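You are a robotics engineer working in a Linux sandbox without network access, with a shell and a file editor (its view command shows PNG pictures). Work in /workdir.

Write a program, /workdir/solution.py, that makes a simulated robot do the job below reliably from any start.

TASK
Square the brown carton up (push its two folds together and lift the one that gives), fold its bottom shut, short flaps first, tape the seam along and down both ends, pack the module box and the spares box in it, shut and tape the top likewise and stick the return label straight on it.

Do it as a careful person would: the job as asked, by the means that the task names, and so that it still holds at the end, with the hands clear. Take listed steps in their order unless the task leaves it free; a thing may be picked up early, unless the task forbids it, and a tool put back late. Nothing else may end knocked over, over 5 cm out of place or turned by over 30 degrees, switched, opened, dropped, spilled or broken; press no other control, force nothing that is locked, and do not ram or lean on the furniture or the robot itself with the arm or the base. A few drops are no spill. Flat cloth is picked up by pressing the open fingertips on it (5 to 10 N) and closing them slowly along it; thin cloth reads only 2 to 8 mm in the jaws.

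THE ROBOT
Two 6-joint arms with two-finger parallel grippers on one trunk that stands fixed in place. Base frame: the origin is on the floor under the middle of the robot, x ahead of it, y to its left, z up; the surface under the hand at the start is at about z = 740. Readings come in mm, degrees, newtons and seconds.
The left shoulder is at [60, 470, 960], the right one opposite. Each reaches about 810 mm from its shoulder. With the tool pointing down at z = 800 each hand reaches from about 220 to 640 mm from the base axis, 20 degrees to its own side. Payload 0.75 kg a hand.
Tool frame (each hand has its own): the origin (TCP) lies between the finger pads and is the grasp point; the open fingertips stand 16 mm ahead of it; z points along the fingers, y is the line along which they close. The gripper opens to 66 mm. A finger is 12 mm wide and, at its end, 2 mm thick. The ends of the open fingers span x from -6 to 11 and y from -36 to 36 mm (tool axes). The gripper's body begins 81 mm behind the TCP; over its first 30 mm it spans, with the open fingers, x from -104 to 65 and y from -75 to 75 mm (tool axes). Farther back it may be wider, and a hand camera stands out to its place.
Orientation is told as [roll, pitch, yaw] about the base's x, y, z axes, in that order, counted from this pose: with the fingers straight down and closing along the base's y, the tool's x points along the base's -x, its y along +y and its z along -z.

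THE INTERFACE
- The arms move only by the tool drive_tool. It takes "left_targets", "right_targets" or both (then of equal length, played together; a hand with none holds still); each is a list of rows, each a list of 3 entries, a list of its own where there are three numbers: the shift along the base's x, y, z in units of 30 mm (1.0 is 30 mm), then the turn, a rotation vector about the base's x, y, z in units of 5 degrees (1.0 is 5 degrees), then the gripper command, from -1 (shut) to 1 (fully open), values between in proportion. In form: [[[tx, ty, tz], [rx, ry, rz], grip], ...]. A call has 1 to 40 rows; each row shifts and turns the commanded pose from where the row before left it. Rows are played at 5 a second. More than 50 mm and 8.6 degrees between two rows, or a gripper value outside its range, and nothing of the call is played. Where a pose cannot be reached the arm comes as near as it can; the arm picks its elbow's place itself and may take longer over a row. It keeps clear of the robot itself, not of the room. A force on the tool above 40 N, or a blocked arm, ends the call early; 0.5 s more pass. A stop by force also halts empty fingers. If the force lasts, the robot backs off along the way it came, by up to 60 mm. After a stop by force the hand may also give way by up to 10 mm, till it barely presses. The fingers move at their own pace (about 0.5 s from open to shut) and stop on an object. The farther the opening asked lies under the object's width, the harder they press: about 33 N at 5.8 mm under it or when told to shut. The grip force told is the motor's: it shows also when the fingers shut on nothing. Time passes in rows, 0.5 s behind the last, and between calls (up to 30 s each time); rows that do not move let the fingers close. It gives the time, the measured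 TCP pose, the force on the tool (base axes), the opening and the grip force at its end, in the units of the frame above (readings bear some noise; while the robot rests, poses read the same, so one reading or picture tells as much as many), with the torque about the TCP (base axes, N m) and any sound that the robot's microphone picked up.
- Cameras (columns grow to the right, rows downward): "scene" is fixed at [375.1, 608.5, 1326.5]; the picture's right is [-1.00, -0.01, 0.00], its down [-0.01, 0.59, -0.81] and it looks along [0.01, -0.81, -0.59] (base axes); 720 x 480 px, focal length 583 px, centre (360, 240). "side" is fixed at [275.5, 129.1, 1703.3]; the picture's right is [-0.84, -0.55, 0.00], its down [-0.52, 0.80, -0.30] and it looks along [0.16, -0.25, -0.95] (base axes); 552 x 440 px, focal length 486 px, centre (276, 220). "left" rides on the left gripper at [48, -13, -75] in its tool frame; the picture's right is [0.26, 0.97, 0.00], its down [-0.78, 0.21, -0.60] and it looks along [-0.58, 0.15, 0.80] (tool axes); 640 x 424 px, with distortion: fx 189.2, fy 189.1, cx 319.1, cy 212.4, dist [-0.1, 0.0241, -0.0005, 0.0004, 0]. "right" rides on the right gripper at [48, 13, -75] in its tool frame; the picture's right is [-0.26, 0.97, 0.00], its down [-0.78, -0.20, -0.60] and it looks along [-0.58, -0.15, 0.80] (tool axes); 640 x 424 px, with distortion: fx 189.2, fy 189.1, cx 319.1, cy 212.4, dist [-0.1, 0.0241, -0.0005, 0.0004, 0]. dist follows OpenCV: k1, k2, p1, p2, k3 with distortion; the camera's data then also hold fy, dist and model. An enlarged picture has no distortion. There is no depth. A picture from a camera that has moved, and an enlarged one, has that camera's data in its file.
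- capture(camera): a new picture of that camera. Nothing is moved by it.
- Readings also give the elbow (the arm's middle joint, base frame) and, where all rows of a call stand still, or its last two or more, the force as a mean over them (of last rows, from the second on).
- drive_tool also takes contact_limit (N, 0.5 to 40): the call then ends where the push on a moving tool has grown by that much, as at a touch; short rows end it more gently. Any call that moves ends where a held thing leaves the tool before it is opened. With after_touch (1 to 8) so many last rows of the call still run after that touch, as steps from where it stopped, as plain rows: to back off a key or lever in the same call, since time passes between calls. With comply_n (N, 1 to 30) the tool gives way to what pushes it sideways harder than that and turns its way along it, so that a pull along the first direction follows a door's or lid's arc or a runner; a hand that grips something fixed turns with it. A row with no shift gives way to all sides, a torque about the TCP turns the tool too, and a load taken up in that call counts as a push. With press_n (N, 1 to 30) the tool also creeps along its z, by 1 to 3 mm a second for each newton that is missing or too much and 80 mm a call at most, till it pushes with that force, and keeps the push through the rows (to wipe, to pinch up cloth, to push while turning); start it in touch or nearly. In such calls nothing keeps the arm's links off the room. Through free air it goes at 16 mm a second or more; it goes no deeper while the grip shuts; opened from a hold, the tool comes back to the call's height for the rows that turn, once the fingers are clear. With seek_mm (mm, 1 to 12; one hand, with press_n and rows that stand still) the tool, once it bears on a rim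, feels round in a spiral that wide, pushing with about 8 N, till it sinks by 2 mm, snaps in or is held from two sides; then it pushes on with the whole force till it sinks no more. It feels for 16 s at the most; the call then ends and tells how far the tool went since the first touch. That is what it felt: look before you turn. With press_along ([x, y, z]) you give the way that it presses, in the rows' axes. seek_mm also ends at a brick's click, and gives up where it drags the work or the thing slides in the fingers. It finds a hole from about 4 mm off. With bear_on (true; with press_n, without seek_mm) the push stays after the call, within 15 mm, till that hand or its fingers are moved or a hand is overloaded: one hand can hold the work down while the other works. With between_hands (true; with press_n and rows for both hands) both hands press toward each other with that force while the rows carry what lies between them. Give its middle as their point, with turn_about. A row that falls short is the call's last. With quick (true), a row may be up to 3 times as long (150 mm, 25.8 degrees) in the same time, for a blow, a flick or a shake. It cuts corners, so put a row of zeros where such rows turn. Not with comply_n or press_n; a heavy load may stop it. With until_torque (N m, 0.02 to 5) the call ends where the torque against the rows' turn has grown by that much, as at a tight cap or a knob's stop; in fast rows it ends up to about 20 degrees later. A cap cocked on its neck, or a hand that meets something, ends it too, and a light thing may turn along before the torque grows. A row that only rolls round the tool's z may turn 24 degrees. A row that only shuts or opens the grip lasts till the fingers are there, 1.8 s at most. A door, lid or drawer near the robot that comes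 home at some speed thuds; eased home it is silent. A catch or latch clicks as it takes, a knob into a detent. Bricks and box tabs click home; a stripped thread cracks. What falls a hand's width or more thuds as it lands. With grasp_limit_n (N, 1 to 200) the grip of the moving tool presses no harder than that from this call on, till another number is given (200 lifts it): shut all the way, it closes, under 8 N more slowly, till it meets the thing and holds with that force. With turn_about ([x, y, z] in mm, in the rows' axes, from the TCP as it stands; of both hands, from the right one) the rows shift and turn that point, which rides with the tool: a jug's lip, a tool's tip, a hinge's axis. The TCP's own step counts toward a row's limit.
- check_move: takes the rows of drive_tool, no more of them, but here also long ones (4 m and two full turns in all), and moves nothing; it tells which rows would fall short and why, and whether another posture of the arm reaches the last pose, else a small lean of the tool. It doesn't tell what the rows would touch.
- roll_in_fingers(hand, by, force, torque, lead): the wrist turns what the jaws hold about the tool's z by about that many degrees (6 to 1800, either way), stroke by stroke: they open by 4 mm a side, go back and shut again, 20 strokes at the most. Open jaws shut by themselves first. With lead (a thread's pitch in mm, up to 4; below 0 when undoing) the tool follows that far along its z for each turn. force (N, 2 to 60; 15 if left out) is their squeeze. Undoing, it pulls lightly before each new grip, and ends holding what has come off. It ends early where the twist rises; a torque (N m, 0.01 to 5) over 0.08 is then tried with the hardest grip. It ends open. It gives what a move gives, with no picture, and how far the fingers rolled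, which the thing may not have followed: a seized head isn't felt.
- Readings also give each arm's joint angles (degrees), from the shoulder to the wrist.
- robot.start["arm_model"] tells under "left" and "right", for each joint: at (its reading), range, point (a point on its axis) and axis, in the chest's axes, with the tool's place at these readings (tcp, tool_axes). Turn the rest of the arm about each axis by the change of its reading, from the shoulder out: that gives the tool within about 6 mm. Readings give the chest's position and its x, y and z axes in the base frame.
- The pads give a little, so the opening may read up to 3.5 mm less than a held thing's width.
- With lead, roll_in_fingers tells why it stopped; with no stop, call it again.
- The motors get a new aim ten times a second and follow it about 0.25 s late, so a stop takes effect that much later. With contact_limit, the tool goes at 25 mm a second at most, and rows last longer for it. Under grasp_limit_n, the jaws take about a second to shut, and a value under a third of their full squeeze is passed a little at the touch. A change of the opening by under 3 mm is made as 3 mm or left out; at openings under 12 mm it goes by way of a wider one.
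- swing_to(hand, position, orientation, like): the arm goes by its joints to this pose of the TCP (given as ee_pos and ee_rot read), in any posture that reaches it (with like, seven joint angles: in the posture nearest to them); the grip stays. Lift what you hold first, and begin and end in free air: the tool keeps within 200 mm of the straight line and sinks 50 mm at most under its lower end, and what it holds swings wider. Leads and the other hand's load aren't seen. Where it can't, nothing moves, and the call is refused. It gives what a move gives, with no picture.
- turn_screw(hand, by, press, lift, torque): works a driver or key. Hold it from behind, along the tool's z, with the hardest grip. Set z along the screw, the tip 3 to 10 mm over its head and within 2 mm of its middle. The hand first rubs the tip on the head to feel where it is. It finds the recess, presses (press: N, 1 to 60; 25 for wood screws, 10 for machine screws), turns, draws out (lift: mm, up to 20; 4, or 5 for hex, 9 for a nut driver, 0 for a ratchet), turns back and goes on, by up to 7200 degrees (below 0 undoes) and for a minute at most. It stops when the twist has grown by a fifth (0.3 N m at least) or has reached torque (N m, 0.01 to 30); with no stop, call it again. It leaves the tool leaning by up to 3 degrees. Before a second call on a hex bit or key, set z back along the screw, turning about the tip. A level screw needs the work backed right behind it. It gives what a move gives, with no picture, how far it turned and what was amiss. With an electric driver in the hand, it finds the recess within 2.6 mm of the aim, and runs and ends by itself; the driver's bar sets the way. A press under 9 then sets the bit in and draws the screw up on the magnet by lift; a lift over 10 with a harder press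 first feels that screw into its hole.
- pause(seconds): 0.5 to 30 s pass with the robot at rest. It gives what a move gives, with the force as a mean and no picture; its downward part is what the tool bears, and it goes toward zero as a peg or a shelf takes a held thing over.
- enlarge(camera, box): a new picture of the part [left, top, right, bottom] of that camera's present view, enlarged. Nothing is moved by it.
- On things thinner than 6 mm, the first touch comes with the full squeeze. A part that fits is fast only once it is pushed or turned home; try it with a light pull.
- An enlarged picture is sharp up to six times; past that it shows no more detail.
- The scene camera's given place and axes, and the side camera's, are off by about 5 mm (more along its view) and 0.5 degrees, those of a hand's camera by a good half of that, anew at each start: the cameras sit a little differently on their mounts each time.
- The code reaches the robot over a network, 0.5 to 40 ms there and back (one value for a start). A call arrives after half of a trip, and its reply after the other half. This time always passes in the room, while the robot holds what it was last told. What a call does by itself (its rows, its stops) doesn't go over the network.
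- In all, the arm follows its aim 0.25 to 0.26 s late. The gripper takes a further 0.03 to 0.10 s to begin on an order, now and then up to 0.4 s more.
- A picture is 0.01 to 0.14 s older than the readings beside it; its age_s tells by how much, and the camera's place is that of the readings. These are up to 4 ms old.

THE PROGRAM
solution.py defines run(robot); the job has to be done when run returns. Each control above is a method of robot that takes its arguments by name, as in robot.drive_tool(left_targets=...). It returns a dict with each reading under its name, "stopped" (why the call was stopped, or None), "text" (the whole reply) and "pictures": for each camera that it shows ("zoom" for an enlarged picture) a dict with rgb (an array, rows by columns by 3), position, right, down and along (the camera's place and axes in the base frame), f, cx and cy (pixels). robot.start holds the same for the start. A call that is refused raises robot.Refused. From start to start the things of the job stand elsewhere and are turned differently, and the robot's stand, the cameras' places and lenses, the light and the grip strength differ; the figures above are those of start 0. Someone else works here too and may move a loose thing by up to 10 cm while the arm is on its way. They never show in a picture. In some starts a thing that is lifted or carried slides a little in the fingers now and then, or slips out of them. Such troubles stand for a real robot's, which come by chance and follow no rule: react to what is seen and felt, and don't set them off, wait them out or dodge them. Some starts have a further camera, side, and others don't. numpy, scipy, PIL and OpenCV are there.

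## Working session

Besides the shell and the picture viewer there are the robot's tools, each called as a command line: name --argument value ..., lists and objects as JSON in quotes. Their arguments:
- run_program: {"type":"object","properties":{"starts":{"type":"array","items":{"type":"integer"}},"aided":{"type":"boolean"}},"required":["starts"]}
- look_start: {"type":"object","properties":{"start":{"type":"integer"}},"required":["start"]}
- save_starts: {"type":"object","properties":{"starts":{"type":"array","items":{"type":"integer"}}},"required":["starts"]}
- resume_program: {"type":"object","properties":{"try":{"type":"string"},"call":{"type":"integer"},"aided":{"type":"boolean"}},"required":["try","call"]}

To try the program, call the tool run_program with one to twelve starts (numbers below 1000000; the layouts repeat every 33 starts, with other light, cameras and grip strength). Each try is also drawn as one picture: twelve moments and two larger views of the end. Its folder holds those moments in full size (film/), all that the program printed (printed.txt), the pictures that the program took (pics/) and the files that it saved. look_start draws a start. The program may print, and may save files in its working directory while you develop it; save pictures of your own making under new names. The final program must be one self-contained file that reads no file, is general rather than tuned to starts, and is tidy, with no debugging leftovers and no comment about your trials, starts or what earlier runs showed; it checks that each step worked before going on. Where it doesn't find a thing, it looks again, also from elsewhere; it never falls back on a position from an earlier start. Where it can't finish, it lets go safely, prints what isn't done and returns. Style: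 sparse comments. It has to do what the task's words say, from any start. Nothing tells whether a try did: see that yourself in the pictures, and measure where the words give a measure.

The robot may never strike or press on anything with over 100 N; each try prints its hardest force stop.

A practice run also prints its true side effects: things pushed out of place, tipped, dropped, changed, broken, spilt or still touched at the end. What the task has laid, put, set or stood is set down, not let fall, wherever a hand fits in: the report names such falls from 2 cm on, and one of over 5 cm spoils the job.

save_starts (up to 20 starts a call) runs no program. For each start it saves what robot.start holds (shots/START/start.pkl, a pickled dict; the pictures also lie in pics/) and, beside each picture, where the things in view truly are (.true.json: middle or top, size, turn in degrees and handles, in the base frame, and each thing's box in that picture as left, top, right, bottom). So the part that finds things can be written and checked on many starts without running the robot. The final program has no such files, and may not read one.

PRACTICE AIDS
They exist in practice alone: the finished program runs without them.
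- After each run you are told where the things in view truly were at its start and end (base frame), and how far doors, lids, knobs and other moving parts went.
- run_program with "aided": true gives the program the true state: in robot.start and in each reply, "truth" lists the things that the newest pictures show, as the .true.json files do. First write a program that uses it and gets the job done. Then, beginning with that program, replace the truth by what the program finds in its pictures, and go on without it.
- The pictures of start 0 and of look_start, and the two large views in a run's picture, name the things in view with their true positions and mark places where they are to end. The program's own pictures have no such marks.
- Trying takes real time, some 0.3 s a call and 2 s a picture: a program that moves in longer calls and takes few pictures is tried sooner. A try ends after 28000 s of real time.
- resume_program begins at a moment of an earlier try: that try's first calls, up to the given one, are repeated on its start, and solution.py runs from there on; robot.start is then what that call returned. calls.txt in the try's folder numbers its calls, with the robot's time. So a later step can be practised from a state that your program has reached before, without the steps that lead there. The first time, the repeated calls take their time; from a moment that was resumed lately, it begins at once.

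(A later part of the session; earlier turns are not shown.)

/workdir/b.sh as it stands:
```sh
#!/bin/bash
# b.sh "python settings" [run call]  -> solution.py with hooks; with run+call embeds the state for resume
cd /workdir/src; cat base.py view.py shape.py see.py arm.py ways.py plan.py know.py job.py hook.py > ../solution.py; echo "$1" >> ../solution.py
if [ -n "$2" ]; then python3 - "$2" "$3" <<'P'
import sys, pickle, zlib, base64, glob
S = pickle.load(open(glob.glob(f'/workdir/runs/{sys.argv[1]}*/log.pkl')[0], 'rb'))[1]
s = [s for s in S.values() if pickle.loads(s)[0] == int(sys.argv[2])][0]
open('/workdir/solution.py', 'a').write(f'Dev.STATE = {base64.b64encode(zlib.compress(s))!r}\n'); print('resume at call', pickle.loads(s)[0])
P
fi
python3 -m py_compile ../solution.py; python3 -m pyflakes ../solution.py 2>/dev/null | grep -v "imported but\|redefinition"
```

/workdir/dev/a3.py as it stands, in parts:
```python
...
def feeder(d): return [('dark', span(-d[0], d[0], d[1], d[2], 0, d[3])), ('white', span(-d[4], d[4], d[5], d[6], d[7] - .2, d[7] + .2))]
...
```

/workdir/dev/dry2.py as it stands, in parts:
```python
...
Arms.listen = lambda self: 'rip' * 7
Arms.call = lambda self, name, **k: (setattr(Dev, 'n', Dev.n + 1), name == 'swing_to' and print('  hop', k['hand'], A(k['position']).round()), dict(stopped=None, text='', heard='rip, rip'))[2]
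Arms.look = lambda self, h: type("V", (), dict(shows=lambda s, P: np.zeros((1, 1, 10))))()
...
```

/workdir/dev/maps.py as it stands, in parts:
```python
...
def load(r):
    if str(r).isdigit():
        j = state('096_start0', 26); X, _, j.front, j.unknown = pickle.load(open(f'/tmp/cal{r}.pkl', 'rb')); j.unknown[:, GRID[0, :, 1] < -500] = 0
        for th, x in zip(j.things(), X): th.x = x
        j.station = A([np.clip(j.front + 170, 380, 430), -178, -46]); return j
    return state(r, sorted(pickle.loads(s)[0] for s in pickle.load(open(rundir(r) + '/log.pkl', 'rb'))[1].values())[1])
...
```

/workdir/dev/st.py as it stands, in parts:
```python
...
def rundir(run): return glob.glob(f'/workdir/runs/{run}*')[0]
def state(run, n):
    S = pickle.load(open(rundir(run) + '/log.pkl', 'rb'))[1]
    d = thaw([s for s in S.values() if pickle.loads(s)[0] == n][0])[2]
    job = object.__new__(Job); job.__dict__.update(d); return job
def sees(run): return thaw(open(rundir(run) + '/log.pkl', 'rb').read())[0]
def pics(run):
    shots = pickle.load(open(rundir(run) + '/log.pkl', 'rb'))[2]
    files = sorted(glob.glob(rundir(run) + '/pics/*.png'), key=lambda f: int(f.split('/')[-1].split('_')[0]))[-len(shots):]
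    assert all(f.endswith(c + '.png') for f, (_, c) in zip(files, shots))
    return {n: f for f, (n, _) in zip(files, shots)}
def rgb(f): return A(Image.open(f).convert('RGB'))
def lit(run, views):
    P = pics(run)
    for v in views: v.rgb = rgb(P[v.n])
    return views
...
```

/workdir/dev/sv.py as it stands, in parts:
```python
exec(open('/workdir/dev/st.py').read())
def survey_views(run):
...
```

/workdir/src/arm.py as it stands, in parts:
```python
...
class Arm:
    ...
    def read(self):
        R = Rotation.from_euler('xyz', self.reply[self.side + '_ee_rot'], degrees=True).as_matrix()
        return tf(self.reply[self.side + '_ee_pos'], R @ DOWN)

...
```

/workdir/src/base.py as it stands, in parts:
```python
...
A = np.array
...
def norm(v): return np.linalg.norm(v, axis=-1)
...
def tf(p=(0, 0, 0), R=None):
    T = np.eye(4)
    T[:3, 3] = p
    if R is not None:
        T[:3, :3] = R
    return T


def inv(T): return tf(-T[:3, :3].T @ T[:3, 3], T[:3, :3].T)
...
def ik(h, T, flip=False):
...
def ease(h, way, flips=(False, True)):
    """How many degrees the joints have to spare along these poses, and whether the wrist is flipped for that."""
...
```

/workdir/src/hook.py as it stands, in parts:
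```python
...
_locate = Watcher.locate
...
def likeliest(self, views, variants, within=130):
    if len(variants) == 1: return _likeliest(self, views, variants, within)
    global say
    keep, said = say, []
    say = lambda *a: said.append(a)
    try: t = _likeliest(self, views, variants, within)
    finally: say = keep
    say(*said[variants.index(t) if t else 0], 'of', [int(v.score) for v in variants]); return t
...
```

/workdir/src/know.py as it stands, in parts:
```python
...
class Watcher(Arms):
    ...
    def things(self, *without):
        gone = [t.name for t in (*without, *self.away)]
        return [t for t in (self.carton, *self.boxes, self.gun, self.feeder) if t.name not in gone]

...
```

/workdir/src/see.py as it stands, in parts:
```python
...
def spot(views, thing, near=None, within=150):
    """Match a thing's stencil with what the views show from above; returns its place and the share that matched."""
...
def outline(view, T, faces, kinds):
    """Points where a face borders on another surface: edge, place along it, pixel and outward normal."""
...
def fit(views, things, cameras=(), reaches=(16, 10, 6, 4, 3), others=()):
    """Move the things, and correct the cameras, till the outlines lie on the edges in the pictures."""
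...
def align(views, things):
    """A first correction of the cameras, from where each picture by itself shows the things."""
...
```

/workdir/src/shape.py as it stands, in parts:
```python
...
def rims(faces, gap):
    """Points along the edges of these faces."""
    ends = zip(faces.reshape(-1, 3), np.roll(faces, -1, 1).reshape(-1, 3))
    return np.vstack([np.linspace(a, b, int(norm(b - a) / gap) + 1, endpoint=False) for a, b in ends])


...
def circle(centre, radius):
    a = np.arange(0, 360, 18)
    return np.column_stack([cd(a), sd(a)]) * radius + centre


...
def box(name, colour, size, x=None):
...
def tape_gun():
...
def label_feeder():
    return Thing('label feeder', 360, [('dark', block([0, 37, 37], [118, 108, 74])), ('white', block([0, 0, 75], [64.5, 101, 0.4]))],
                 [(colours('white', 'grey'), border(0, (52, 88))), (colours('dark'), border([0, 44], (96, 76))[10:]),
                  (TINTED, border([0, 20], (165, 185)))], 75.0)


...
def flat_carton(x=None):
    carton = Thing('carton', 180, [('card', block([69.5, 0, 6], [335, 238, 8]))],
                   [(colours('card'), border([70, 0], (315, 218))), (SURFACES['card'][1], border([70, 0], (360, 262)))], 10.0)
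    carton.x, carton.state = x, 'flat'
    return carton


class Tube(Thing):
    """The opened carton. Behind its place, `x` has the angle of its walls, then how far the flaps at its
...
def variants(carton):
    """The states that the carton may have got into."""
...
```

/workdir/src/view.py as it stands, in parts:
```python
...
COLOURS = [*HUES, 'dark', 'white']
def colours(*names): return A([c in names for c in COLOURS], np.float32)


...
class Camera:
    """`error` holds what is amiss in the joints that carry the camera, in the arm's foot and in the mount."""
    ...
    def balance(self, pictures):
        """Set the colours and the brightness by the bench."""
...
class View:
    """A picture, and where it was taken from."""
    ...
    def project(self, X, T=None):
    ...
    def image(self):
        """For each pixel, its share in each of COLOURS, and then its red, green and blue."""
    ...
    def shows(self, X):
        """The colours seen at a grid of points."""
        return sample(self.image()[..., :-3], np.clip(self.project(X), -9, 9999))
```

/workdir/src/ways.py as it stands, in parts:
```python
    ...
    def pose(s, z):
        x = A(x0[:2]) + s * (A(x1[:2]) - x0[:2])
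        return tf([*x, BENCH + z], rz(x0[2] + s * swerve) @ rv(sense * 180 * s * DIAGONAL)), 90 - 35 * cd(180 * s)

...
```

run_program --starts '[277,282,269]' --aided true

```text
start 277: the program ran to its end; ended at 603 s after 323 calls; force stops 0; side effects: none; picture: runs/166_start277/film.png
truly, at the start (base frame, mm): brown carton middle [341.0, -153.0, 742.0], turned -52.0 degrees; module box middle [291.0, 62.0, 755.0], turned 133.0 degrees; brown carton inside top [308.0, -179.0, 813.0], turned -52.0 degrees; spares box middle [351.0, 232.0, 756.0], turned -97.0 degrees; return label middle [503.0, 104.0, 815.0], turned -78.0 degrees; brown carton back wall middle [427.0, -263.0, 751.0], turned to 178.0 degrees (shut 90.0, open 0.0); brown carton back bottom flap middle [361.0, -314.0, 751.0], turned to 0.0 degrees (shut 90.0, open 0.0); brown carton right wall middle [446.0, -287.0, 744.0], turned to 2.0 degrees (shut 90.0, open 0.0); brown carton right bottom flap middle [383.0, -336.0, 744.0], turned to -0.0 degrees (shut 90.0, open 0.0); brown carton back top flap middle [493.0, -211.0, 751.0], turned to 0.0 degrees (shut 90.0, open 0.0); brown carton right top flap middle [509.0, -237.0, 744.0], turned to -0.0 degrees (shut 90.0, open 0.0); brown carton front bottom flap middle [275.0, -204.0, 742.0], turned to 0.0 degrees (shut 90.0, open 0.0); brown carton left wall middle [322.0, -129.0, 748.0], turned to 2.0 degrees (shut 90.0, open 0.0); brown carton left bottom flap middle [259.0, -178.0, 748.0], turned to 0.0 degrees (shut 90.0, open 0.0); brown carton front top flap middle [407.0, -101.0, 742.0], turned to 0.0 degrees (shut 90.0, open 0.0); blue tape gun middle [385.0, -473.0, 769.0], turned 0.0 degrees
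truly, at the end (base frame, mm): brown carton middle [326.0, -211.0, 859.0], turned -44.0 degrees; module box middle [487.0, 258.0, 755.0], turned -134.0 degrees; brown carton inside top [376.0, -160.0, 901.0], turned -44.0 degrees; spares box middle [351.0, 232.0, 756.0], turned -97.0 degrees; return label middle [503.0, 104.0, 815.0], turned -78.0 degrees; brown carton left bottom flap middle [328.0, -111.0, 903.0], turned to 90.0 degrees (shut 90.0, open 0.0); brown carton back bottom flap middle [398.0, -130.0, 907.0], turned to 90.3 degrees (shut 90.0, open 0.0); brown carton left wall middle [302.0, -87.0, 859.0], turned to 92.0 degrees (shut 90.0, open 0.0); brown carton front bottom flap middle [351.0, -185.0, 907.0], turned to 90.3 degrees (shut 90.0, open 0.0); brown carton right bottom flap middle [421.0, -205.0, 903.0], turned to 90.0 degrees (shut 90.0, open 0.0); brown carton back wall middle [423.0, -105.0, 859.0], turned to 88.0 degrees (shut 90.0, open 0.0); brown carton right wall middle [447.0, -229.0, 859.0], turned to 92.0 degrees (shut 90.0, open 0.0); brown carton left top flap middle [302.0, -87.0, 779.0], turned to 0.0 degrees (shut 90.0, open 0.0); brown carton back top flap middle [422.0, -105.0, 775.0], turned to 1.6 degrees (shut 90.0, open 0.0); brown carton right top flap middle [447.0, -229.0, 779.0], turned to -0.1 degrees (shut 90.0, open 0.0); blue tape gun middle [417.0, -468.0, 769.0], turned 3.0 degrees
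truly, parts that move: brown carton back wall turns from 90 (shut) to 0 (open) degrees: 178 at the start, 45 to 178 on the way, 88 at the end; brown carton back bottom flap turns from 90 (shut) to 0 (open) degrees: 0 at the start, 0 to 90.4 on the way, 90.3 at the end; brown carton right wall turns from 90 (shut) to 0 (open) degrees: 2 at the start, 2 to 135 on the way, 92 at the end; brown carton right bottom flap turns from 90 (shut) to 0 (open) degrees: -0 at the start, -0 to 104.6 on the way, 90 at the end; brown carton back top flap turns from 90 (shut) to 0 (open) degrees: 0 at the start, -4.2 to 4 on the way, 1.6 at the end; brown carton right top flap turns from 90 (shut) to 0 (open) degrees: -0 at the start, -0.1 to -0 on the way, -0.1 at the end; brown carton front bottom flap turns from 90 (shut) to 0 (open) degrees: 0 at the start, 0 to 90.4 on the way, 90.3 at the end; brown carton left wall turns from 90 (shut) to 0 (open) degrees: 2 at the start, 2 to 135 on the way, 92 at the end
[40] 1 stopped in row 5 (left hand): the held thing left the tool; the commanded pose is now the measured one

start 282: the program ran to its end; ended at 548 s after 270 calls; force stops 0; side effects: none; picture: runs/166_start282/film.png
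truly, at the start (base frame, mm): brown carton middle [281.0, -21.0, 742.0], turned -75.0 degrees; module box middle [514.0, 71.0, 755.0], turned -102.0 degrees; brown carton inside top [240.0, -32.0, 813.0], turned -75.0 degrees; spares box middle [283.0, 253.0, 756.0], turned 134.0 degrees; return label middle [413.0, 285.0, 815.0], turned -74.0 degrees; label feeder middle [445.0, 294.0, 777.0], turned -74.0 degrees; brown carton left wall middle [274.0, 8.0, 748.0], turned to 2.0 degrees (shut 90.0, open 0.0); brown carton left top flap middle [351.0, 28.0, 748.0], turned to 0.0 degrees (shut 90.0, open 0.0); brown carton left bottom flap middle [196.0, -12.0, 748.0], turned to 0.0 degrees (shut 90.0, open 0.0); brown carton front top flap middle [362.0, 0.0, 742.0], turned to 0.0 degrees (shut 90.0, open 0.0); brown carton front bottom flap middle [200.0, -42.0, 742.0], turned to 0.0 degrees (shut 90.0, open 0.0); brown carton back wall middle [316.0, -156.0, 751.0], turned to 178.0 degrees (shut 90.0, open 0.0); brown carton back top flap middle [397.0, -135.0, 751.0], turned to 0.0 degrees (shut 90.0, open 0.0); brown carton back bottom flap middle [235.0, -178.0, 751.0], turned to 0.0 degrees (shut 90.0, open 0.0); brown carton right wall middle [324.0, -186.0, 744.0], turned to 2.0 degrees (shut 90.0, open 0.0); guide pin middle [390.0, 510.0, 753.0], turned -87.0 degrees
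truly, at the end (base frame, mm): brown carton middle [326.0, -217.0, 859.0], turned -42.0 degrees; module box middle [584.0, 287.0, 755.0], turned -90.0 degrees; brown carton inside top [374.0, -164.0, 901.0], turned -42.0 degrees; spares box middle [283.0, 253.0, 756.0], turned 134.0 degrees; return label middle [413.0, 285.0, 815.0], turned -74.0 degrees; brown carton left bottom flap middle [323.0, -117.0, 903.0], turned to 90.0 degrees (shut 90.0, open 0.0); brown carton back bottom flap middle [394.0, -133.0, 907.0], turned to 90.3 degrees (shut 90.0, open 0.0); brown carton left wall middle [296.0, -94.0, 859.0], turned to 92.1 degrees (shut 90.0, open 0.0); brown carton front bottom flap middle [350.0, -191.0, 907.0], turned to 90.3 degrees (shut 90.0, open 0.0); brown carton right bottom flap middle [420.0, -207.0, 903.0], turned to 90.0 degrees (shut 90.0, open 0.0); brown carton back wall middle [418.0, -107.0, 859.0], turned to 87.9 degrees (shut 90.0, open 0.0); brown carton right wall middle [448.0, -230.0, 859.0], turned to 92.1 degrees (shut 90.0, open 0.0); brown carton left top flap middle [296.0, -94.0, 779.0], turned to -0.0 degrees (shut 90.0, open 0.0); blue tape gun middle [463.0, -347.0, 769.0], turned 3.0 degrees; brown carton back top flap middle [417.0, -107.0, 775.0], turned to 1.1 degrees (shut 90.0, open 0.0); brown carton right top flap middle [448.0, -230.0, 779.0], turned to 0.0 degrees (shut 90.0, open 0.0)
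truly, parts that move: brown carton left wall turns from 90 (shut) to 0 (open) degrees: 2 at the start, 2 to 135 on the way, 92.1 at the end; brown carton left top flap turns from 90 (shut) to 0 (open) degrees: 0 at the start, 0 to 0 on the way, -0 at the end; brown carton left bottom flap turns from 90 (shut) to 0 (open) degrees: 0 at the start, 0 to 109.4 on the way, 90 at the end; brown carton front top flap turns from 90 (shut) to 0 (open) degrees: 0 at the start, 0 to 7.8 on the way, 1.3 at the end; brown carton front bottom flap turns from 90 (shut) to 0 (open) degrees: 0 at the start, -1.5 to 90.4 on the way, 90.3 at the end; brown carton back wall turns from 90 (shut) to 0 (open) degrees: 178 at the start, 45 to 178 on the way, 87.9 at the end; brown carton back top flap turns from 90 (shut) to 0 (open) degrees: 0 at the start, -3.4 to 1.9 on the way, 1.1 at the end; brown carton back bottom flap turns from 90 (shut) to 0 (open) degrees: 0 at the start, -1.5 to 90.4 on the way, 90.3 at the end

start 269: the program ran to its end; ended at 514 s after 265 calls; force stops 0; side effects: none; picture: runs/166_start269/film.png
truly, at the start (base frame, mm): brown carton middle [471.0, -84.0, 742.0], turned -110.0 degrees; module box middle [408.0, 91.0, 755.0], turned -5.0 degrees; brown carton inside top [431.0, -69.0, 813.0], turned -110.0 degrees; spares box middle [391.0, 204.0, 756.0], turned 108.0 degrees; return label middle [579.0, 130.0, 815.0], turned -62.0 degrees; brown carton back bottom flap middle [345.0, -187.0, 751.0], turned to 0.0 degrees (shut 90.0, open 0.0); brown carton right bottom flap middle [338.0, -217.0, 744.0], turned to -0.0 degrees (shut 90.0, open 0.0); brown carton back wall middle [424.0, -215.0, 751.0], turned to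 178.0 degrees (shut 90.0, open 0.0); brown carton front bottom flap middle [392.0, -55.0, 742.0], turned to 0.0 degrees (shut 90.0, open 0.0); brown carton right wall middle [414.0, -244.0, 744.0], turned to 2.0 degrees (shut 90.0, open 0.0); brown carton left bottom flap middle [406.0, -28.0, 748.0], turned to 0.0 degrees (shut 90.0, open 0.0); brown carton left wall middle [481.0, -55.0, 748.0], turned to 2.0 degrees (shut 90.0, open 0.0); label feeder middle [608.0, 146.0, 777.0], turned -62.0 degrees; brown carton back top flap middle [503.0, -243.0, 751.0], turned to 0.0 degrees (shut 90.0, open 0.0); power socket middle [425.0, 410.0, 749.0], turned 3.0 degrees; brown carton right top flap middle [489.0, -271.0, 744.0], turned to -0.0 degrees (shut 90.0, open 0.0)
truly, at the end (base frame, mm): brown carton middle [355.0, -212.0, 859.0], turned -50.0 degrees; module box middle [475.0, 268.0, 755.0], turned -68.0 degrees; brown carton inside top [409.0, -165.0, 901.0], turned -50.0 degrees; spares box middle [391.0, 204.0, 756.0], turned 108.0 degrees; return label middle [579.0, 130.0, 815.0], turned -62.0 degrees; brown carton left bottom flap middle [366.0, -113.0, 903.0], turned to 90.0 degrees (shut 90.0, open 0.0); brown carton back bottom flap middle [435.0, -139.0, 907.0], turned to 90.3 degrees (shut 90.0, open 0.0); brown carton left wall middle [342.0, -86.0, 859.0], turned to 91.4 degrees (shut 90.0, open 0.0); brown carton front bottom flap middle [382.0, -189.0, 907.0], turned to 90.3 degrees (shut 90.0, open 0.0); brown carton right bottom flap middle [450.0, -215.0, 903.0], turned to 90.0 degrees (shut 90.0, open 0.0); brown carton back wall middle [462.0, -116.0, 859.0], turned to 88.6 degrees (shut 90.0, open 0.0); brown carton right wall middle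 [474.0, -241.0, 859.0], turned to 91.4 degrees (shut 90.0, open 0.0); brown carton left top flap middle [342.0, -86.0, 779.0], turned to -0.0 degrees (shut 90.0, open 0.0); blue tape gun middle [503.0, -406.0, 769.0], turned 11.0 degrees; brown carton right top flap middle [474.0, -242.0, 779.0], turned to 0.0 degrees (shut 90.0, open 0.0); brown carton back top flap middle [461.0, -116.0, 775.0], turned to 0.9 degrees (shut 90.0, open 0.0)
truly, parts that move: brown carton back bottom flap turns from 90 (shut) to 0 (open) degrees: 0 at the start, 0 to 90.4 on the way, 90.3 at the end; brown carton right bottom flap turns from 90 (shut) to 0 (open) degrees: -0 at the start, -0 to 108.5 on the way, 90 at the end; brown carton back wall turns from 90 (shut) to 0 (open) degrees: 178 at the start, 45 to 178 on the way, 88.6 at the end; brown carton front bottom flap turns from 90 (shut) to 0 (open) degrees: 0 at the start, 0 to 90.4 on the way, 90.3 at the end; brown carton right wall turns from 90 (shut) to 0 (open) degrees: 2 at the start, 2 to 135 on the way, 91.4 at the end; brown carton left bottom flap turns from 90 (shut) to 0 (open) degrees: 0 at the start, 0 to 109.2 on the way, 90 at the end; brown carton left wall turns from 90 (shut) to 0 (open) degrees: 2 at the start, 2 to 135 on the way, 91.4 at the end; brown carton back top flap turns from 90 (shut) to 0 (open) degrees: 0 at the start, -5.5 to 2.4 on the way, 0.9 at the end
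```

```bash
cd /workdir; grep -h STEP runs/166*/log.txt; grep "SEE\|TROUB\|MARK" runs/166_start277/log.txt | cut -c1-170
```

```text
[0] STEP 0 finding the things MB 88
[26] STEP 1 squaring the carton up MB 413
[116] STEP 2 standing it on end MB 413
[140] STEP 3 shutting and taping its bottom MB 413
[0] STEP 0 finding the things MB 88
[26] STEP 1 squaring the carton up MB 413
[162] STEP 2 standing it on end MB 413
[185] STEP 3 shutting and taping its bottom MB 413
[0] STEP 0 finding the things MB 88
[26] STEP 1 squaring the carton up MB 413
[126] STEP 2 standing it on end MB 413
[151] STEP 3 shutting and taping its bottom MB 413
[31] SEE module box [288 61 -47] m0.97 s161 err [-3 -1 -0] z755 t0
[36] SEE module box [289 61 -47] m0.97 s148 err [-2 -1 -0] z755 t0
[40] TROUBLE stopped in row 5 (left hand): the held thing left the tool; the commanded pose is now the measured o square_up:1717 make_room:1705 clear_away:1682 park:1674 
[43] MARK let_go
[50] SEE module box [280 67 -42] m0.96 s115 err [-3 -1 -1] z755 t0 of [115, 42]
[55] SEE carton flat [336 -157 -51] m0.93 s187 err [-5 -5 1] z740 a2 up1.00 of [187, 187, 201, 25, 9, 11]
[61] SEE module box [282 66 -42] m0.91 s126 err [-1 -2 -1] z755 t0
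[66] SEE module box [280 68 -42] m0.96 s130 err [-3 -0 -1] z755 t0
[83] SEE module box [485 256 46] m0.96 s124 err [-2 -2 -0] z755 t0
[89] SEE carton flat [336 -157 -52] m0.82 s80 err [-5 -4 0] z740 a2 up1.00
[100] SEE carton lying [373 -155 -85 1 0 0 0 0] m0.97 s252 err [-5 -4 0 -1 0 0 0 0] z740 a2 up1.00 of [219, 219, 252, 59, 33, 26]
[105] SEE carton flat [370 -154 -85] m0.94 s146 err [-8 -3 1] z740 a2 up1.00
[116] SEE carton flat [316 -105 -88] m0.92 s154 err [-8 -5 1] z740 a2 up1.00 of [154, 154, 167, 50, 10, 6]
[121] SEE carton flat [319 -103 -89] m0.91 s116 err [-4 -3 -0] z740 a2 up1.00
[122] MARK touch_folds
[129] SEE carton flat [316 -104 -88] m0.88 s102 err [-7 -4 1] z740 a2 up1.00
[162] SEE carton lying [306 -96 -91 83 0 0 0 0] m0.86 s149 err [-8 -1 -1 -0 0 0 0 0] z740 a83 up1.00 of [148, 2, 5, 4, 148, 10]
[167] SEE carton lying [306 -96 -91 83 0 0 0 0] m0.82 s96 err [-8 -1 -0 -0 0 0 0 0] z740 a83 up1.00
[174] SEE carton lying [306 -96 -91 83 0 0 0 0] m0.76 s98 err [-8 -1 -0 0 0 0 0 0] z740 a83 up1.00
[185] SEE carton inverted [378 -164 -46 81 1 8 0 3] m0.87 s203 err [-3 -4 -1 -1 0 8 0 3] z859 up-1.000
[185] MARK fold_short_flaps
[190] SEE carton inverted [377 -162 -46 81 1 8 3 -1] m0.71 s109 err [-5 -1 -1 -1 -0 8 3 -1] z859 up-1.000
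[194] SEE carton inverted [377 -162 -46 81 1 1 3 -1] m0.80 s131 err [-5 -2 -1 -1 0 1 3 -1] z859 up-1.000
[203] SEE carton inverted [372 -163 -45 91 -0 100 3 101] m0.82 s117 err [-3 -2 -0 -0 -1 -2 3 9] z859 up-1.000
[215] SEE carton inverted [369 -162 -46 91 1 90 55 90] m0.76 s72 err [-5 -1 -1 -0 -0 4 0 2] z859 up-1.000
[231] SEE carton inverted [368 -167 -45 91 91 91 41 90] m0.66 s65 err [-3 -2 -0 -1 1 1 9 0] z859 up-1.000
[246] SEE carton inverted [366 -168 -45 92 90 90 91 90] m0.71 s74 err [-3 -2 0 0 0 0 1 0] z859 up-1.000 of [74, 39, 58, 68, 74, 69, 75, 21]
[251] SEE tape gun [378 -474 -1] m0.82 s118 err [-7 -1 -1] z769 t0
[257] SEE tape gun [378 -474 -0] m0.74 s80 err [-7 -1 -0] z769 t0
[268] SEE tape gun [408 -475 -0] m0.87 s149 err [-7 -2 -0] z769 t0
[275] SEE tape gun [408 -474 -0] m0.74 s106 err [-7 -1 -0] z769 t0
[278] MARK tape
[319] SEE carton inverted [370 -161 -45 92 94 90 91 90] m0.84 s173 err [-4 -3 -1 -0 4 -0 1 0] z859 up-1.000 of [173, 89, 124, 168, 174, 134, 153, 77]
```

```bash
cd /workdir; ./b.sh "Dev.tries = 2; Dev.last=3
def both(job):
    if not job.attempt:
        [arm.restart() for arm in job.arm.values()]
        job.carton.x[3:] = 90, 50, 90, 50, 90; job.left.grip = 1; job.right.grip = -1
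        job.review()
    job.shut()
Dev.instead=both" 166_start277 185
```

```text
resume at call 185
```

resume_program --try "runs/165_start277" --call 218 --aided true

```text
start 277: the program ran to its end; ended at 523 s after 43 calls; force stops 0; side effects: rc carton back bottom is still touched; rc carton front bottom is still touched; picture: runs/167_start277/film.png
truly, at the start (base frame, mm): brown carton middle [341.0, -153.0, 742.0], turned -52.0 degrees; module box middle [291.0, 62.0, 755.0], turned 133.0 degrees; brown carton inside top [308.0, -179.0, 813.0], turned -52.0 degrees; spares box middle [351.0, 232.0, 756.0], turned -97.0 degrees; return label middle [503.0, 104.0, 815.0], turned -78.0 degrees; brown carton back wall middle [427.0, -263.0, 751.0], turned to 178.0 degrees (shut 90.0, open 0.0); brown carton back bottom flap middle [361.0, -314.0, 751.0], turned to 0.0 degrees (shut 90.0, open 0.0); brown carton right wall middle [446.0, -287.0, 744.0], turned to 2.0 degrees (shut 90.0, open 0.0); brown carton right bottom flap middle [383.0, -336.0, 744.0], turned to -0.0 degrees (shut 90.0, open 0.0); brown carton back top flap middle [493.0, -211.0, 751.0], turned to 0.0 degrees (shut 90.0, open 0.0); brown carton right top flap middle [509.0, -237.0, 744.0], turned to -0.0 degrees (shut 90.0, open 0.0); brown carton front bottom flap middle [275.0, -204.0, 742.0], turned to 0.0 degrees (shut 90.0, open 0.0); brown carton left wall middle [322.0, -129.0, 748.0], turned to 2.0 degrees (shut 90.0, open 0.0); brown carton left bottom flap middle [259.0, -178.0, 748.0], turned to 0.0 degrees (shut 90.0, open 0.0); brown carton front top flap middle [407.0, -101.0, 742.0], turned to 0.0 degrees (shut 90.0, open 0.0);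 blue tape gun middle [385.0, -473.0, 769.0], turned 0.0 degrees
truly, at the end (base frame, mm): brown carton middle [329.0, -220.0, 859.0], turned -45.0 degrees; module box middle [485.0, 256.0, 755.0], turned 45.0 degrees; brown carton inside top [379.0, -169.0, 901.0], turned -45.0 degrees; spares box middle [351.0, 232.0, 756.0], turned -97.0 degrees; return label middle [503.0, 104.0, 815.0], turned -78.0 degrees; brown carton left bottom flap middle [332.0, -121.0, 903.0], turned to 90.0 degrees (shut 90.0, open 0.0); brown carton back bottom flap middle [403.0, -142.0, 907.0], turned to 89.8 degrees (shut 90.0, open 0.0); brown carton left wall middle [306.0, -97.0, 859.0], turned to 90.7 degrees (shut 90.0, open 0.0); brown carton front bottom flap middle [354.0, -195.0, 907.0], turned to 90.3 degrees (shut 90.0, open 0.0); brown carton back wall middle [428.0, -116.0, 859.0], turned to 89.3 degrees (shut 90.0, open 0.0); brown carton right bottom flap middle [425.0, -215.0, 903.0], turned to 90.0 degrees (shut 90.0, open 0.0); brown carton left top flap middle [306.0, -97.0, 779.0], turned to 0.0 degrees (shut 90.0, open 0.0); brown carton back top flap middle [429.0, -115.0, 775.0], turned to -2.0 degrees (shut 90.0, open 0.0); brown carton right wall middle [451.0, -240.0, 859.0], turned to 90.7 degrees (shut 90.0, open 0.0); brown carton front top flap middle [331.0, -218.0, 775.0], turned to 4.2 degrees (shut 90.0, open 0.0); brown carton right top flap middle [451.0, -240.0, 779.0], turned to -0.1 degrees (shut 90.0, open 0.0)
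truly, parts that move: brown carton back wall turns from 90 (shut) to 0 (open) degrees: 178 at the start, 45 to 178 on the way, 89.3 at the end; brown carton back bottom flap turns from 90 (shut) to 0 (open) degrees: 0 at the start, 0 to 90.4 on the way, 89.8 at the end; brown carton right wall turns from 90 (shut) to 0 (open) degrees: 2 at the start, 2 to 135 on the way, 90.7 at the end; brown carton right bottom flap turns from 90 (shut) to 0 (open) degrees: -0 at the start, -0 to 105.6 on the way, 90 at the end; brown carton back top flap turns from 90 (shut) to 0 (open) degrees: 0 at the start, -3.5 to 1.4 on the way, -2 at the end; brown carton right top flap turns from 90 (shut) to 0 (open) degrees: -0 at the start, -0.1 to -0 on the way, -0.1 at the end; brown carton front bottom flap turns from 90 (shut) to 0 (open) degrees: 0 at the start, 0 to 90.4 on the way, 90.3 at the end; brown carton left wall turns from 90 (shut) to 0 (open) degrees: 2 at the start, 2 to 135 on the way, 90.7 at the end
```

```bash
cd /workdir; W=190 ./L 167 0
```

```text
[185] STEP 3 shutting and taping its bottom MB 83
[186] review:1509 l [322 -55 1060] e[0 -2 10] 1d F[5 -10 -1] o | r [290 -250 1049] e[2 1 -1] F[2 0 4]
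[189] SEE carton inverted [376 -172 -45 89 50 90 53 90] m0.87 s201 err [-4 -2 0 -1 -2 3 2 3] z859 up-1.000 of [200, 77, 108, 200, 148, 122, 180, 90]
[190] take_l:1841 l [298 -63 963] e[2 2 6] F[-1 -2 3] o
[191] take_l:1842 l [298 -64 960] e[2 1 3] F[-1 0 4] w27.9
[192] take_l:1843 l [352 -87 937] e[3 1 6] 1d F[-3 12 3] w27.9
[193] pinch:2044 l [352 -88 936] e[3 0 4] 1d F[-2 8 2] w2.5
[194] take_l:1845 l [352 -88 931] e[3 0 0] F[-1 1 5] w2.5
[195] take_l:1848 l [351 -87 930] e[2 1 0] F[-1 7 6] w2.5
[196] fold_l:1858 r [289 -251 1046] e[1 0 -3] 1d F[4 3 1]
[197] fold_l:1859 r [359 -238 1015] e[0 -1 2] 1d F[-9 -2 -4]
[200] SEE carton inverted [376 -168 -44 92 52 90 55 90] m0.82 s81 err [-6 -3 0 2 0 3 -1 3] z860 up-1.000
[201] fold_l:1861 r [353 -206 956] e[1 1 2] F[1 1 4]
[202] fold_l:1862 r [359 -202 944] e[0 -1 1] 1d F[-8 -5 -1]
[203] fold_l:1865 l [350 -88 929] e[2 1 0] F[0 4 6] w2.5 | r [364 -197 927] e[1 -1 1] 1d F[2 2 7]
[204] fold_l:1865 l [348 -90 929] e[0 -1 -1] 1d F[0 2 6] w2.5 | r [361 -200 907] e[-2 -4 -4] 2d F[3 2 19]
[205] fold_l:1878 l [348 -88 930] e[0 0 0] F[0 9 0] w2.5
[206] unpinc:2049 l [348 -89 930] e[0 0 0] F[-1 8 0] w21.4
[207] unpinc:2050 l [293 -69 945] e[-1 -3 1] 1d F[2 -13 -5] w21.4
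[208] fold_l:1880 l [293 -67 990] e[-1 -1 0] 1d F[-1 0 -6] w21.4
[209] fold_l:1858 l [293 -67 990] e[-1 -1 1] F[0 0 -7]
[210] fold_l:1859 l [360 -44 1009] e[1 0 2] 1d F[1 -2 -5]
[213] SEE carton inverted [376 -170 -45 90 93 90 40 90] m0.74 s81 err [-3 -3 -1 0 3 0 -12 0] z859 up-1.000
[214] fold_l:1861 l [372 -89 964] e[-1 1 4] 1d F[-6 12 -1]
[215] fold_l:1862 l [364 -98 955] e[0 0 4] 1d F[-4 8 0]
[216] fold_l:1865 l [351 -106 942] e[-8 -3 0] 1d F[0 0 5] | r [361 -200 907] e[-3 -4 -4] 2d F[-4 -3 17]
[217] fold_l:1865 l [343 -108 916] e[-12 -1 -10] 2d F[3 -1 8] | r [361 -200 907] e[-2 -4 -4] 2d F[-4 -3 16]
[218] fold_l:1865 l [343 -108 914] e[-11 -1 3] 1d F[0 -1 27] | r [361 -200 907] e[-2 -5 -4] 1d F[6 2 19]
[219] fold_l:1885 l [347 -110 923] e[-7 -3 5] 1d F[-1 1 -4]
[220] fold_l:1887 l [355 -112 927] e[6 3 8] 1d F[-6 16 2] w21.8
[221] fold_l:1887 l [352 -119 926] e[9 4 6] 1d F[-4 15 1] w44.1
[222] fold_l:1887 l [347 -126 928] e[9 5 8] 2d F[-4 16 1] o
[223] fold_l:1888 l [343 -125 914] e[6 6 1] 1d F[3 -1 18] o
[224] fold_l:1889 r [363 -198 1013] e[-1 -2 2] 1d F[0 1 -6]
[225] fold_l:1891 r [285 -256 1049] e[-1 0 3] F[6 4 5]
[228] SEE carton inverted [376 -169 -44 91 91 90 90 90] m0.89 s119 err [-2 -1 0 0 0 0 1 0] z859 up-1.000 of [118, 62, 83, 121, 117, 100, 120, 38]
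```

```bash
cd /workdir; cat > dev/replay.py <<'P'
# offline views from a run's pictures (final runs too)
import sys
exec(open('/workdir/dev/st.py').read())
def files(run): return sorted((f for f in glob.glob(rundir(run) + '/pics/*.png') if not f.split('/')[-1].startswith('000')), key=lambda f: int(f.split('/')[-1].split('_')[0]))
def mounts(devrun):
    out = {}
    for e in sees(devrun):
        for v in e['views']:
            if v.q is not None: out.setdefault(v.camera.name, v.mount)
    return out
def view(f, cams, M, flip=None):
    name = f.split('_')[-1][:-4]; p = json.load(open(f[:-4] + '.json')); p['rgb'] = rgb(f)
    if name == 'scene': v = View(p, cams[name])
    else:
        R = Rotation.from_matrix(np.column_stack([p[k] for k in ('right', 'down', 'along')])).as_matrix(); read = tf(p['position'], R) @ inv(M[name])
        qs = [ik(name, read, fl) for fl in (False, True)]
        if flip is None: flip = ease(name, [read, read])[1]
        v = View(p, cams[name], qs[flip], read)
    v.f_name = f.split('/')[-1]; return v
def survey(run, M):
    j = object.__new__(Job); j.carton, j.gun, j.feeder = flat_carton(), tape_gun(), label_feeder()
    j.boxes = [box('module box', 'pink', (160, 52, 30)), box('spares box', 'green', (95, 50, 32))]; j.away, j.attempt = [], 0
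    cams = {n: Camera(n) for n in ('left', 'right', 'scene')}; cameras, things = list(cams.values()), j.things()
    views = [view(f, cams, M) for f in files(run)[:16]]
    for camera in cameras: camera.balance([v.rgb for v in views if v.camera is camera])
    align(views, things[:4])
    for thing in things: thing.x, thing.match = spot(views, thing)
    fit(views, things, cameras)
    return j, cams, views
def draw(v, things):
    im = np.ascontiguousarray(np.clip(v.rgb * v.camera.gain, 0, 255).astype(np.uint8))
    for t in things:
        faces = t.faces(t.x); uv = outline(v, v.pose(), faces, t.kinds)[2]
        for p in uv: cv2.circle(im, tuple(p.round().astype(int)), 1, (255, 0, 0), -1)
    cv2.putText(im, v.f_name, (5, 20), 0, 0.7, (255, 255, 0), 2); return im
P
python3 - <<'P'
import sys; sys.argv=['x']
exec(open('/workdir/dev/replay.py').read())
M = mounts('166_start277')
j, cams, views = survey('165_start277', M)
d = state('166_start277', 185)
for n, c in cams.items(): print(n, c.error, '\n    ', (d.scene if n=='scene' else d.arm[n].camera).error)
for t in j.things(): print(t.name, t.x, t.match)
j.feeder.x = j.feeder.x; j.boxes[0].x = A([485,256,45.])
fs = files('165_start277'); N = {int(f.split('/')[-1].split('_')[0]): f for f in fs}
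j.carton = Tube('inverted', [376,-170,-45], 90, [90]*4)
for n in (242, 248, 259, 270, 281, 292):
    vs = [view(N[n+k], cams, M) for k in range(3)]
    V = [j.carton, *variants(j.carton)]
    t = Watcher.likeliest(j, vs, V, 250) if False else None
    for t in V: _locate(j, t, vs, 250)
    best = max([t for t in V if t.match > .5], key=lambda t: t.score * (1.1 if t is V[0] else 1))
    print(n, [v.q.round() for v in vs[:2]])
    for t in V: print('   ', '*' if t is best else ' ', t.x.round(), f'{t.match:.2f} {t.score:.0f}')
    j.carton = best
P
```

```text
left [-0.1 -0.   0.1  1.5 -1.5  2.6 -5.5  1.1  0.9  0.   0.   0.   0.9  1.1  2.8  0.1  0.2  0.1] 
     [-0.1 -0.   0.1  1.5 -1.4  2.6 -5.6  1.1  1.1  0.1  0.   0.   0.9  0.9  2.9  0.1  0.2  0.1]
right [ 0.4 -0.   0.4 -2.3  2.2 -0.4  2.1  2.2 -0.6  0.1  0.2  0.   3.9  2.1 -0.3 -0.3  0.1 -0. ] 
     [ 0.4 -0.1  0.4 -2.3  2.2 -0.4  2.2  2.  -0.6  0.1  0.2  0.   3.8  2.2 -0.5 -0.3  0.1  0. ]
scene [ 0.   0.   0.   0.   0.   0.   0.   0.   0.   0.   0.   0.  -0.1 -4.9  8.2  0.5  0.3  0.3] 
     [ 0.   0.   0.   0.   0.   0.   0.   0.   0.   0.   0.   0.  -0.1 -4.9  8.2  0.5  0.4  0.3]
carton [ 336.7 -155.4  -52.3] 0.9606025492468134
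module box [287.8  61.  -47. ] 0.9865951742627346
spares box [349.2 230.8 -97.7] 0.9588014981273408
tape gun [ 378.9 -474.1   -0.7] 0.8922852983988355
label feeder [500.  101.3 -78.4] 0.7505592841163311
242 [array([ 70.,  42.,  60., -25.,  45.,  35.]), array([ 43., -32., 124.,   2.,  55.,   0.])]
      [ 372. -175.  -45.   92.   91.   90.   90.   90.] 0.83 91
      [ 372. -175.  -45.   92.  -22.    0.  -25.    0.] 0.52 50
      [ 372. -175.  -45.   92.    2.   50.    0.   50.] 0.70 69
      [ 372. -176.  -45.   92.   57.   85.   61.   85.] 0.72 78
    * [ 372. -175.  -45.   92.   91.   90.   90.   90.] 0.86 101
      [ 372. -175.  -45.   92.   12.   85.   60.   85.] 0.71 73
      [ 372. -175.  -45.   92.   61.   85.   10.   85.] 0.83 97
      [ 376. -170.  -45.   60.    0.    0.    0.    0.] 0.40 22
248 [array([63., 27., 55., -1., 69., -3.]), array([ 43., -31., 123.,   3.,  56.,   0.])]
      [ 376. -171.  -45.   89.   94.   90.   90.   90.] 0.77 152
      [ 372. -175.  -45.   88.  -25.    0.  -25.    0.] 0.47 71
      [ 376. -171.  -45.   89.    4.   56.    0.   50.] 0.64 114
    * [ 376. -171.  -45.   89.   50.   85.   54.   85.] 0.87 201
      [ 376. -171.  -45.   89.   94.   90.   90.   90.] 0.77 153
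      [ 376. -171.  -45.   89.   21.   85.   73.   85.] 0.67 122
      [ 376. -171.  -45.   89.   50.   85.   10.   85.] 0.84 192
      [ 378. -173.  -45.   87.    3.   -0.    0.    5.] 0.59 99
259 [array([63., 26., 57., -1., 68., -3.]), array([ 43., -30., 122.,   2.,  56.,   0.])]
    * [ 376. -171.  -45.   89.   50.   85.   53.   85.] 0.89 194
      [ 376. -171.  -45.   88.  -25.    0.  -25.    0.] 0.50 79
      [ 376. -171.  -45.   89.    4.   53.    5.   50.] 0.70 124
      [ 376. -171.  -45.   89.   50.   85.   53.   85.] 0.89 195
      [ 376. -171.  -45.   89.   94.   90.   90.   90.] 0.79 154
      [ 376. -171.  -45.   89.   21.   85.   72.   85.] 0.70 127
      [ 376. -171.  -45.   89.   50.   85.   10.   85.] 0.85 182
      [ 380. -175.  -45.   85.    3.    0.    0.    3.] 0.61 98
270 [array([63., 26., 57., -2., 68., -3.]), array([ 43., -31., 122.,   2.,  56.,   0.])]
    * [ 376. -171.  -45.   89.   50.   85.   53.   85.] 0.88 201
      [ 376. -171.  -45.   89.  -28.    0.  -24.   17.] 0.56 93
      [ 376. -171.  -45.   89.    3.   52.    3.   50.] 0.68 122
      [ 376. -171.  -45.   89.   50.   85.   53.   85.] 0.88 203
      [ 376. -171.  -45.   89.   94.   90.   90.   90.] 0.80 162
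      [ 376. -172.  -45.   89.   21.   85.   70.   85.] 0.70 133
      [ 376. -171.  -45.   89.   50.   85.   10.   85.] 0.85 189
      [ 379. -174.  -45.   86.    2.    0.    4.    0.] 0.60 99
281 [array([63., 26., 57., -1., 68., -3.]), array([ 43., -30., 122.,   2.,  56.,   1.])]
    * [ 376. -171.  -45.   90.   50.   85.   53.   85.] 0.88 198
      [ 376. -171.  -45.   88.  -25.    0.  -25.    0.] 0.49 75
      [ 376. -171.  -45.   89.    4.   53.    3.   50.] 0.68 120
      [ 376. -171.  -45.   90.   50.   85.   53.   85.] 0.88 199
      [ 376. -171.  -45.   89.   94.   90.   90.   90.] 0.79 156
      [ 376. -171.  -45.   89.   21.   85.   72.   85.] 0.70 128
      [ 376. -171.  -45.   90.   51.   85.   10.   85.] 0.86 187
      [ 379. -175.  -45.   85.   10.    0.    4.    0.] 0.60 92
292 [array([63., 26., 57., -1., 69., -3.]), array([ 43., -31., 122.,   2.,  56.,   0.])]
    * [ 376. -171.  -45.   90.   50.   85.   53.   85.] 0.88 195
      [ 376. -171.  -44.   90.  -24.    0.  -23.   17.] 0.55 88
      [ 376. -171.  -45.   89.    4.   53.    0.   50.] 0.70 122
      [ 376. -171.  -45.   90.   50.   85.   53.   85.] 0.88 196
      [ 376. -171.  -45.   89.   94.   90.   90.   90.] 0.80 158
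      [ 376. -171.  -45.   90.   20.   85.   73.   85.] 0.71 130
      [ 376. -171.  -45.   90.   50.   85.   10.   85.] 0.86 184
      [ 379. -174.  -45.   86.    3.    0.    0.    4.] 0.61 101
```

```bash
cd /workdir; cat > dev/vcases.py <<'P'
import sys; sys.argv=['x']
exec(open('/workdir/dev/st.py').read())
import os, collections
out = []
for d in sorted(glob.glob('/workdir/runs/*')):
    run = d.split('/')[-1]
    if int(run[:3]) < 95 or not os.path.exists(d + '/log.pkl') or not os.path.exists(d + '/pics'): continue
    try: E = sees(run); P = pics(run)
    except Exception as e: continue
    by = collections.defaultdict(list)
    for e in E:
        if getattr(e['thing'], 'state', '') in ('inverted', 'upright') and e['true'] is not None and not e['thing'].taped: by[e['n']].append(e)
    for n, es in by.items():
        e = es[0]
        if len(es) >= 6 and len(e['views']) == 3 and not np.isnan(e['true'][[4, 6]]).any(): out.append((run, n, e['true'].round()))
print(len(out)); print(collections.Counter((int(t[4] // 20 * 20), int(t[6] // 20 * 20)) for _, _, t in out))
pickle.dump(out, open('/tmp/vcases.pkl', 'wb'))
P
time python3 dev/vcases.py
```

```text
Traceback (most recent call last):
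  File "/workdir/dev/vcases.py", line 12, in <module>
    if getattr(e['thing'], 'state', '') in ('inverted', 'upright') and e['true'] is not None and not e['thing'].taped: by[e['n']].append(e)
                                                                                                     ^^^^^^^^^^^^^^^^
AttributeError: 'Tube' object has no attribute 'taped'

real	0m0.346s
user	0m0.471s
sys	0m0.052s
```

```bash
cd /workdir; sed -i "s/not e\['thing'\].taped/not getattr(e['thing'], 'taped', True)/" dev/vcases.py; time python3 dev/vcases.py
```

```text
415
Counter({(80, 80): 316, (-40, -40): 44, (40, 40): 27, (0, 20): 10, (0, 0): 5, (-20, 20): 4, (0, -20): 3, (-20, -20): 3, (-20, 0): 1, (80, 60): 1, (20, 20): 1})
real	0m5.818s
user	0m5.221s
sys	0m0.539s
```

```bash
cd /workdir; cat > dev/vscore.py <<'P'
import sys; a = sys.argv[1:]; sys.argv=['x']
exec(open('/workdir/dev/st.py').read())
cases = pickle.load(open('/tmp/vcases.pkl', 'rb'))
shut = [c for c in cases if min(c[2][[4, 6]]) >= 80]; rest = [c for c in cases if min(c[2][[4, 6]]) < 80]
cases = (rest + shut[::2])[int(a[0])::2]
class W(Watcher):
    def __init__(s, others): s.others = others
    def things(s, *w): return s.others
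def counts(views, t):
    out = []
    for v in views:
        T = v.pose(); mask = np.zeros(v.rgb.shape[:2], np.uint8)
        for face in t.faces(t.x):
            if ((face - T[:3, 3]) @ T[:3, 2] > 0.4 * norm(face - T[:3, 3])).all():
                cv2.fillPoly(mask, [v.project(rims(face[None], 40), T).round().astype(np.int32)], 1)
        mask = cv2.erode(mask, np.ones((5, 5))) > 0
        out.append(v.image()[mask][:, :-3].sum(0))
    return A(out)
res, last = [], None
for run, n, true in cases:
    if run != last: E, last = sees(run), run
    e = [e for e in E if e['n'] == n][0]
    views = lit(run, e['views']); w = W(e['others']); base = e['thing']
    base.x = np.r_[e['got'][:3], base.x[3:]]
    rows = []
    for t in variants(base):
        ok = _locate(w, t, views, 250)
        P = np.concatenate([t.faces(t.x).mean(1, keepdims=True) * 0.35 + t.faces(t.x) * 0.65, t.faces(t.x).mean(1, keepdims=True)], 1)
        rows.append(dict(x=t.x.copy(), ok=ok, score=t.score, match=t.match, counts=counts(views, t), pts=A([v.shows(P) for v in views]).astype(np.float16)))
    res.append((run, n, true, rows))
    for v in views: v.rgb = v.sorted = None
    pickle.dump(res, open(f'/tmp/vscore{a[0]}.pkl', 'wb'))
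P
export OMP_NUM_THREADS=1 OPENBLAS_NUM_THREADS=1; (time python3 dev/vscore.py 0) 2>&1 | tail -4 & python3 dev/vscore.py 1; wait
```

```text
real	0m1.250s
user	0m1.051s
sys	0m0.168sTraceback (most recent call last):
  File "/workdir/dev/vscore.py", line 27, in <module>
    ok = _locate(w, t, views, 250)
  File "<string>", line 67, in locate
  File "<string>", line 64, in guesses
AttributeError: 'W' object has no attribute 'gun'
```

```bash
cd /workdir; sed -i "s/def __init__(s, others): s.others = others/def __init__(s, others): s.others, s.gun = others, None/" dev/vscore.py
export OMP_NUM_THREADS=1 OPENBLAS_NUM_THREADS=1; (time python3 dev/vscore.py 0) 2>&1 | tail -4 & python3 dev/vscore.py 1; wait
```

```text
Still running in the background as job /tmp/bash_jobs.1000/06da51c0fe00 (pid 32715).
```

```bash
cd /workdir; cat > /tmp/ev.py <<'P'
import sys; sys.argv=['x']
exec(open('/workdir/dev/st.py').read())
R = pickle.load(open('/tmp/vscore0.pkl','rb')) + pickle.load(open('/tmp/vscore1.pkl','rb'))
print(len(R), COLOURS)
def err(r, true): return np.abs(r['x'][[4,6]] - true[[4,6]]).max()
def ev(name, f):
    bad, ratios = [], []
    for run, n, true, rows in R:
        rows = [r for r in rows if r['ok']]
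        good = [f(r) for r in rows if err(r, true) <= 12]; wrong = [f(r) for r in rows if err(r, true) > 20]
        if not good or not wrong: continue
        q = max(wrong) / max(good); ratios.append(q)
        if q > 1: bad.append((run[:3] + run[9:], n, tuple(true[[4,6]].astype(int)), tuple(max([r for r in rows if err(r, true) > 20], key=f)['x'][[4,6]].astype(int)), round(q, 2)))
    ratios = A(ratios); print(name, len(ratios), 'q>.91:', (ratios > .909).sum(), 'q>1:', (ratios > 1).sum(), 'q>1.1:', (ratios > 1.1).sum(), 'pct', np.percentile(ratios, [50, 90, 99]).round(2).tolist())
    return bad
b = ev('now', lambda r: r['score']); print(b[:12])
for names in (('bench', 'white'), ('bench', 'white', 'pale'), ('bench', 'white', 'pale', 'grey')):
    m, c = colours(*names), colours('card', 'tape')
    for k in (2, 4, 8):
        def f(r):
            cnt = r['counts']; w = (cnt @ m).sum() / max((cnt @ (m + c)).sum(), 1); return r['score'] * np.exp(-k * w)
        def g(r):
            cnt = r['counts']; w = ((cnt @ m) / ((cnt @ (m + c)) + 500)).mean(); return r['score'] * np.exp(-k * w)
        ev(f'{names} sum {k}', f); b = ev(f'{names} mean {k}', g)
    print(b[:8])
P
python3 /tmp/ev.py | sed 's/np.int64//g; s/np.float64//g'
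```

```text
257 ['card', 'bench', 'green', 'tape', 'pink', 'blue', 'pale', 'grey', 'dark', 'white']
now 229 q>.91: 57 q>1: 3 q>1.1: 0 pct [0.85, 0.94, 1.01]
[('11518', 749, ((90), (90)), ((71), (60)), 1.01), ('133114', 341, ((90), (90)), ((56), (56)), 1.07), ('142160', 714, ((90), (89)), ((76), (58)), 1.03)]
('bench', 'white') sum 2 229 q>.91: 33 q>1: 3 q>1.1: 0 pct [0.81, 0.92, 1.01]
('bench', 'white') mean 2 229 q>.91: 34 q>1: 3 q>1.1: 0 pct [0.81, 0.92, 1.01]
('bench', 'white') sum 4 229 q>.91: 23 q>1: 2 q>1.1: 0 pct [0.79, 0.91, 0.99]
('bench', 'white') mean 4 229 q>.91: 25 q>1: 3 q>1.1: 0 pct [0.79, 0.91, 1.0]
('bench', 'white') sum 8 229 q>.91: 13 q>1: 2 q>1.1: 0 pct [0.78, 0.89, 0.97]
('bench', 'white') mean 8 229 q>.91: 16 q>1: 2 q>1.1: 0 pct [0.76, 0.89, 0.99]
[('11518', 749, ((90), (90)), ((71), (60)), np.float32(1.01)), ('133114', 341, ((90), (90)), ((56), (56)), np.float32(1.01))]
('bench', 'white', 'pale') sum 2 229 q>.91: 32 q>1: 3 q>1.1: 0 pct [0.8, 0.92, 1.0]
('bench', 'white', 'pale') mean 2 229 q>.91: 34 q>1: 3 q>1.1: 0 pct [0.81, 0.92, 1.0]
('bench', 'white', 'pale') sum 4 229 q>.91: 23 q>1: 2 q>1.1: 0 pct [0.79, 0.91, 0.99]
('bench', 'white', 'pale') mean 4 229 q>.91: 23 q>1: 3 q>1.1: 0 pct [0.79, 0.91, 1.0]
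('bench', 'white', 'pale') sum 8 229 q>.91: 13 q>1: 1 q>1.1: 0 pct [0.77, 0.89, 0.96]
('bench', 'white', 'pale') mean 8 229 q>.91: 16 q>1: 1 q>1.1: 0 pct [0.76, 0.89, 0.99]
[('133114', 341, ((90), (90)), ((56), (56)), np.float32(1.01))]
('bench', 'white', 'pale', 'grey') sum 2 229 q>.91: 28 q>1: 3 q>1.1: 0 pct [0.8, 0.92, 1.0]
('bench', 'white', 'pale', 'grey') mean 2 229 q>.91: 31 q>1: 3 q>1.1: 0 pct [0.81, 0.92, 1.0]
('bench', 'white', 'pale', 'grey') sum 4 229 q>.91: 23 q>1: 1 q>1.1: 0 pct [0.79, 0.91, 0.98]
('bench', 'white', 'pale', 'grey') mean 4 229 q>.91: 22 q>1: 2 q>1.1: 0 pct [0.79, 0.91, 0.99]
('bench', 'white', 'pale', 'grey') sum 8 229 q>.91: 10 q>1: 0 q>1.1: 0 pct [0.76, 0.88, 0.95]
('bench', 'white', 'pale', 'grey') mean 8 229 q>.91: 15 q>1: 1 q>1.1: 0 pct [0.75, 0.89, 0.98]
[('133114', 341, ((90), (90)), ((56), (56)), np.float32(1.0))]
```

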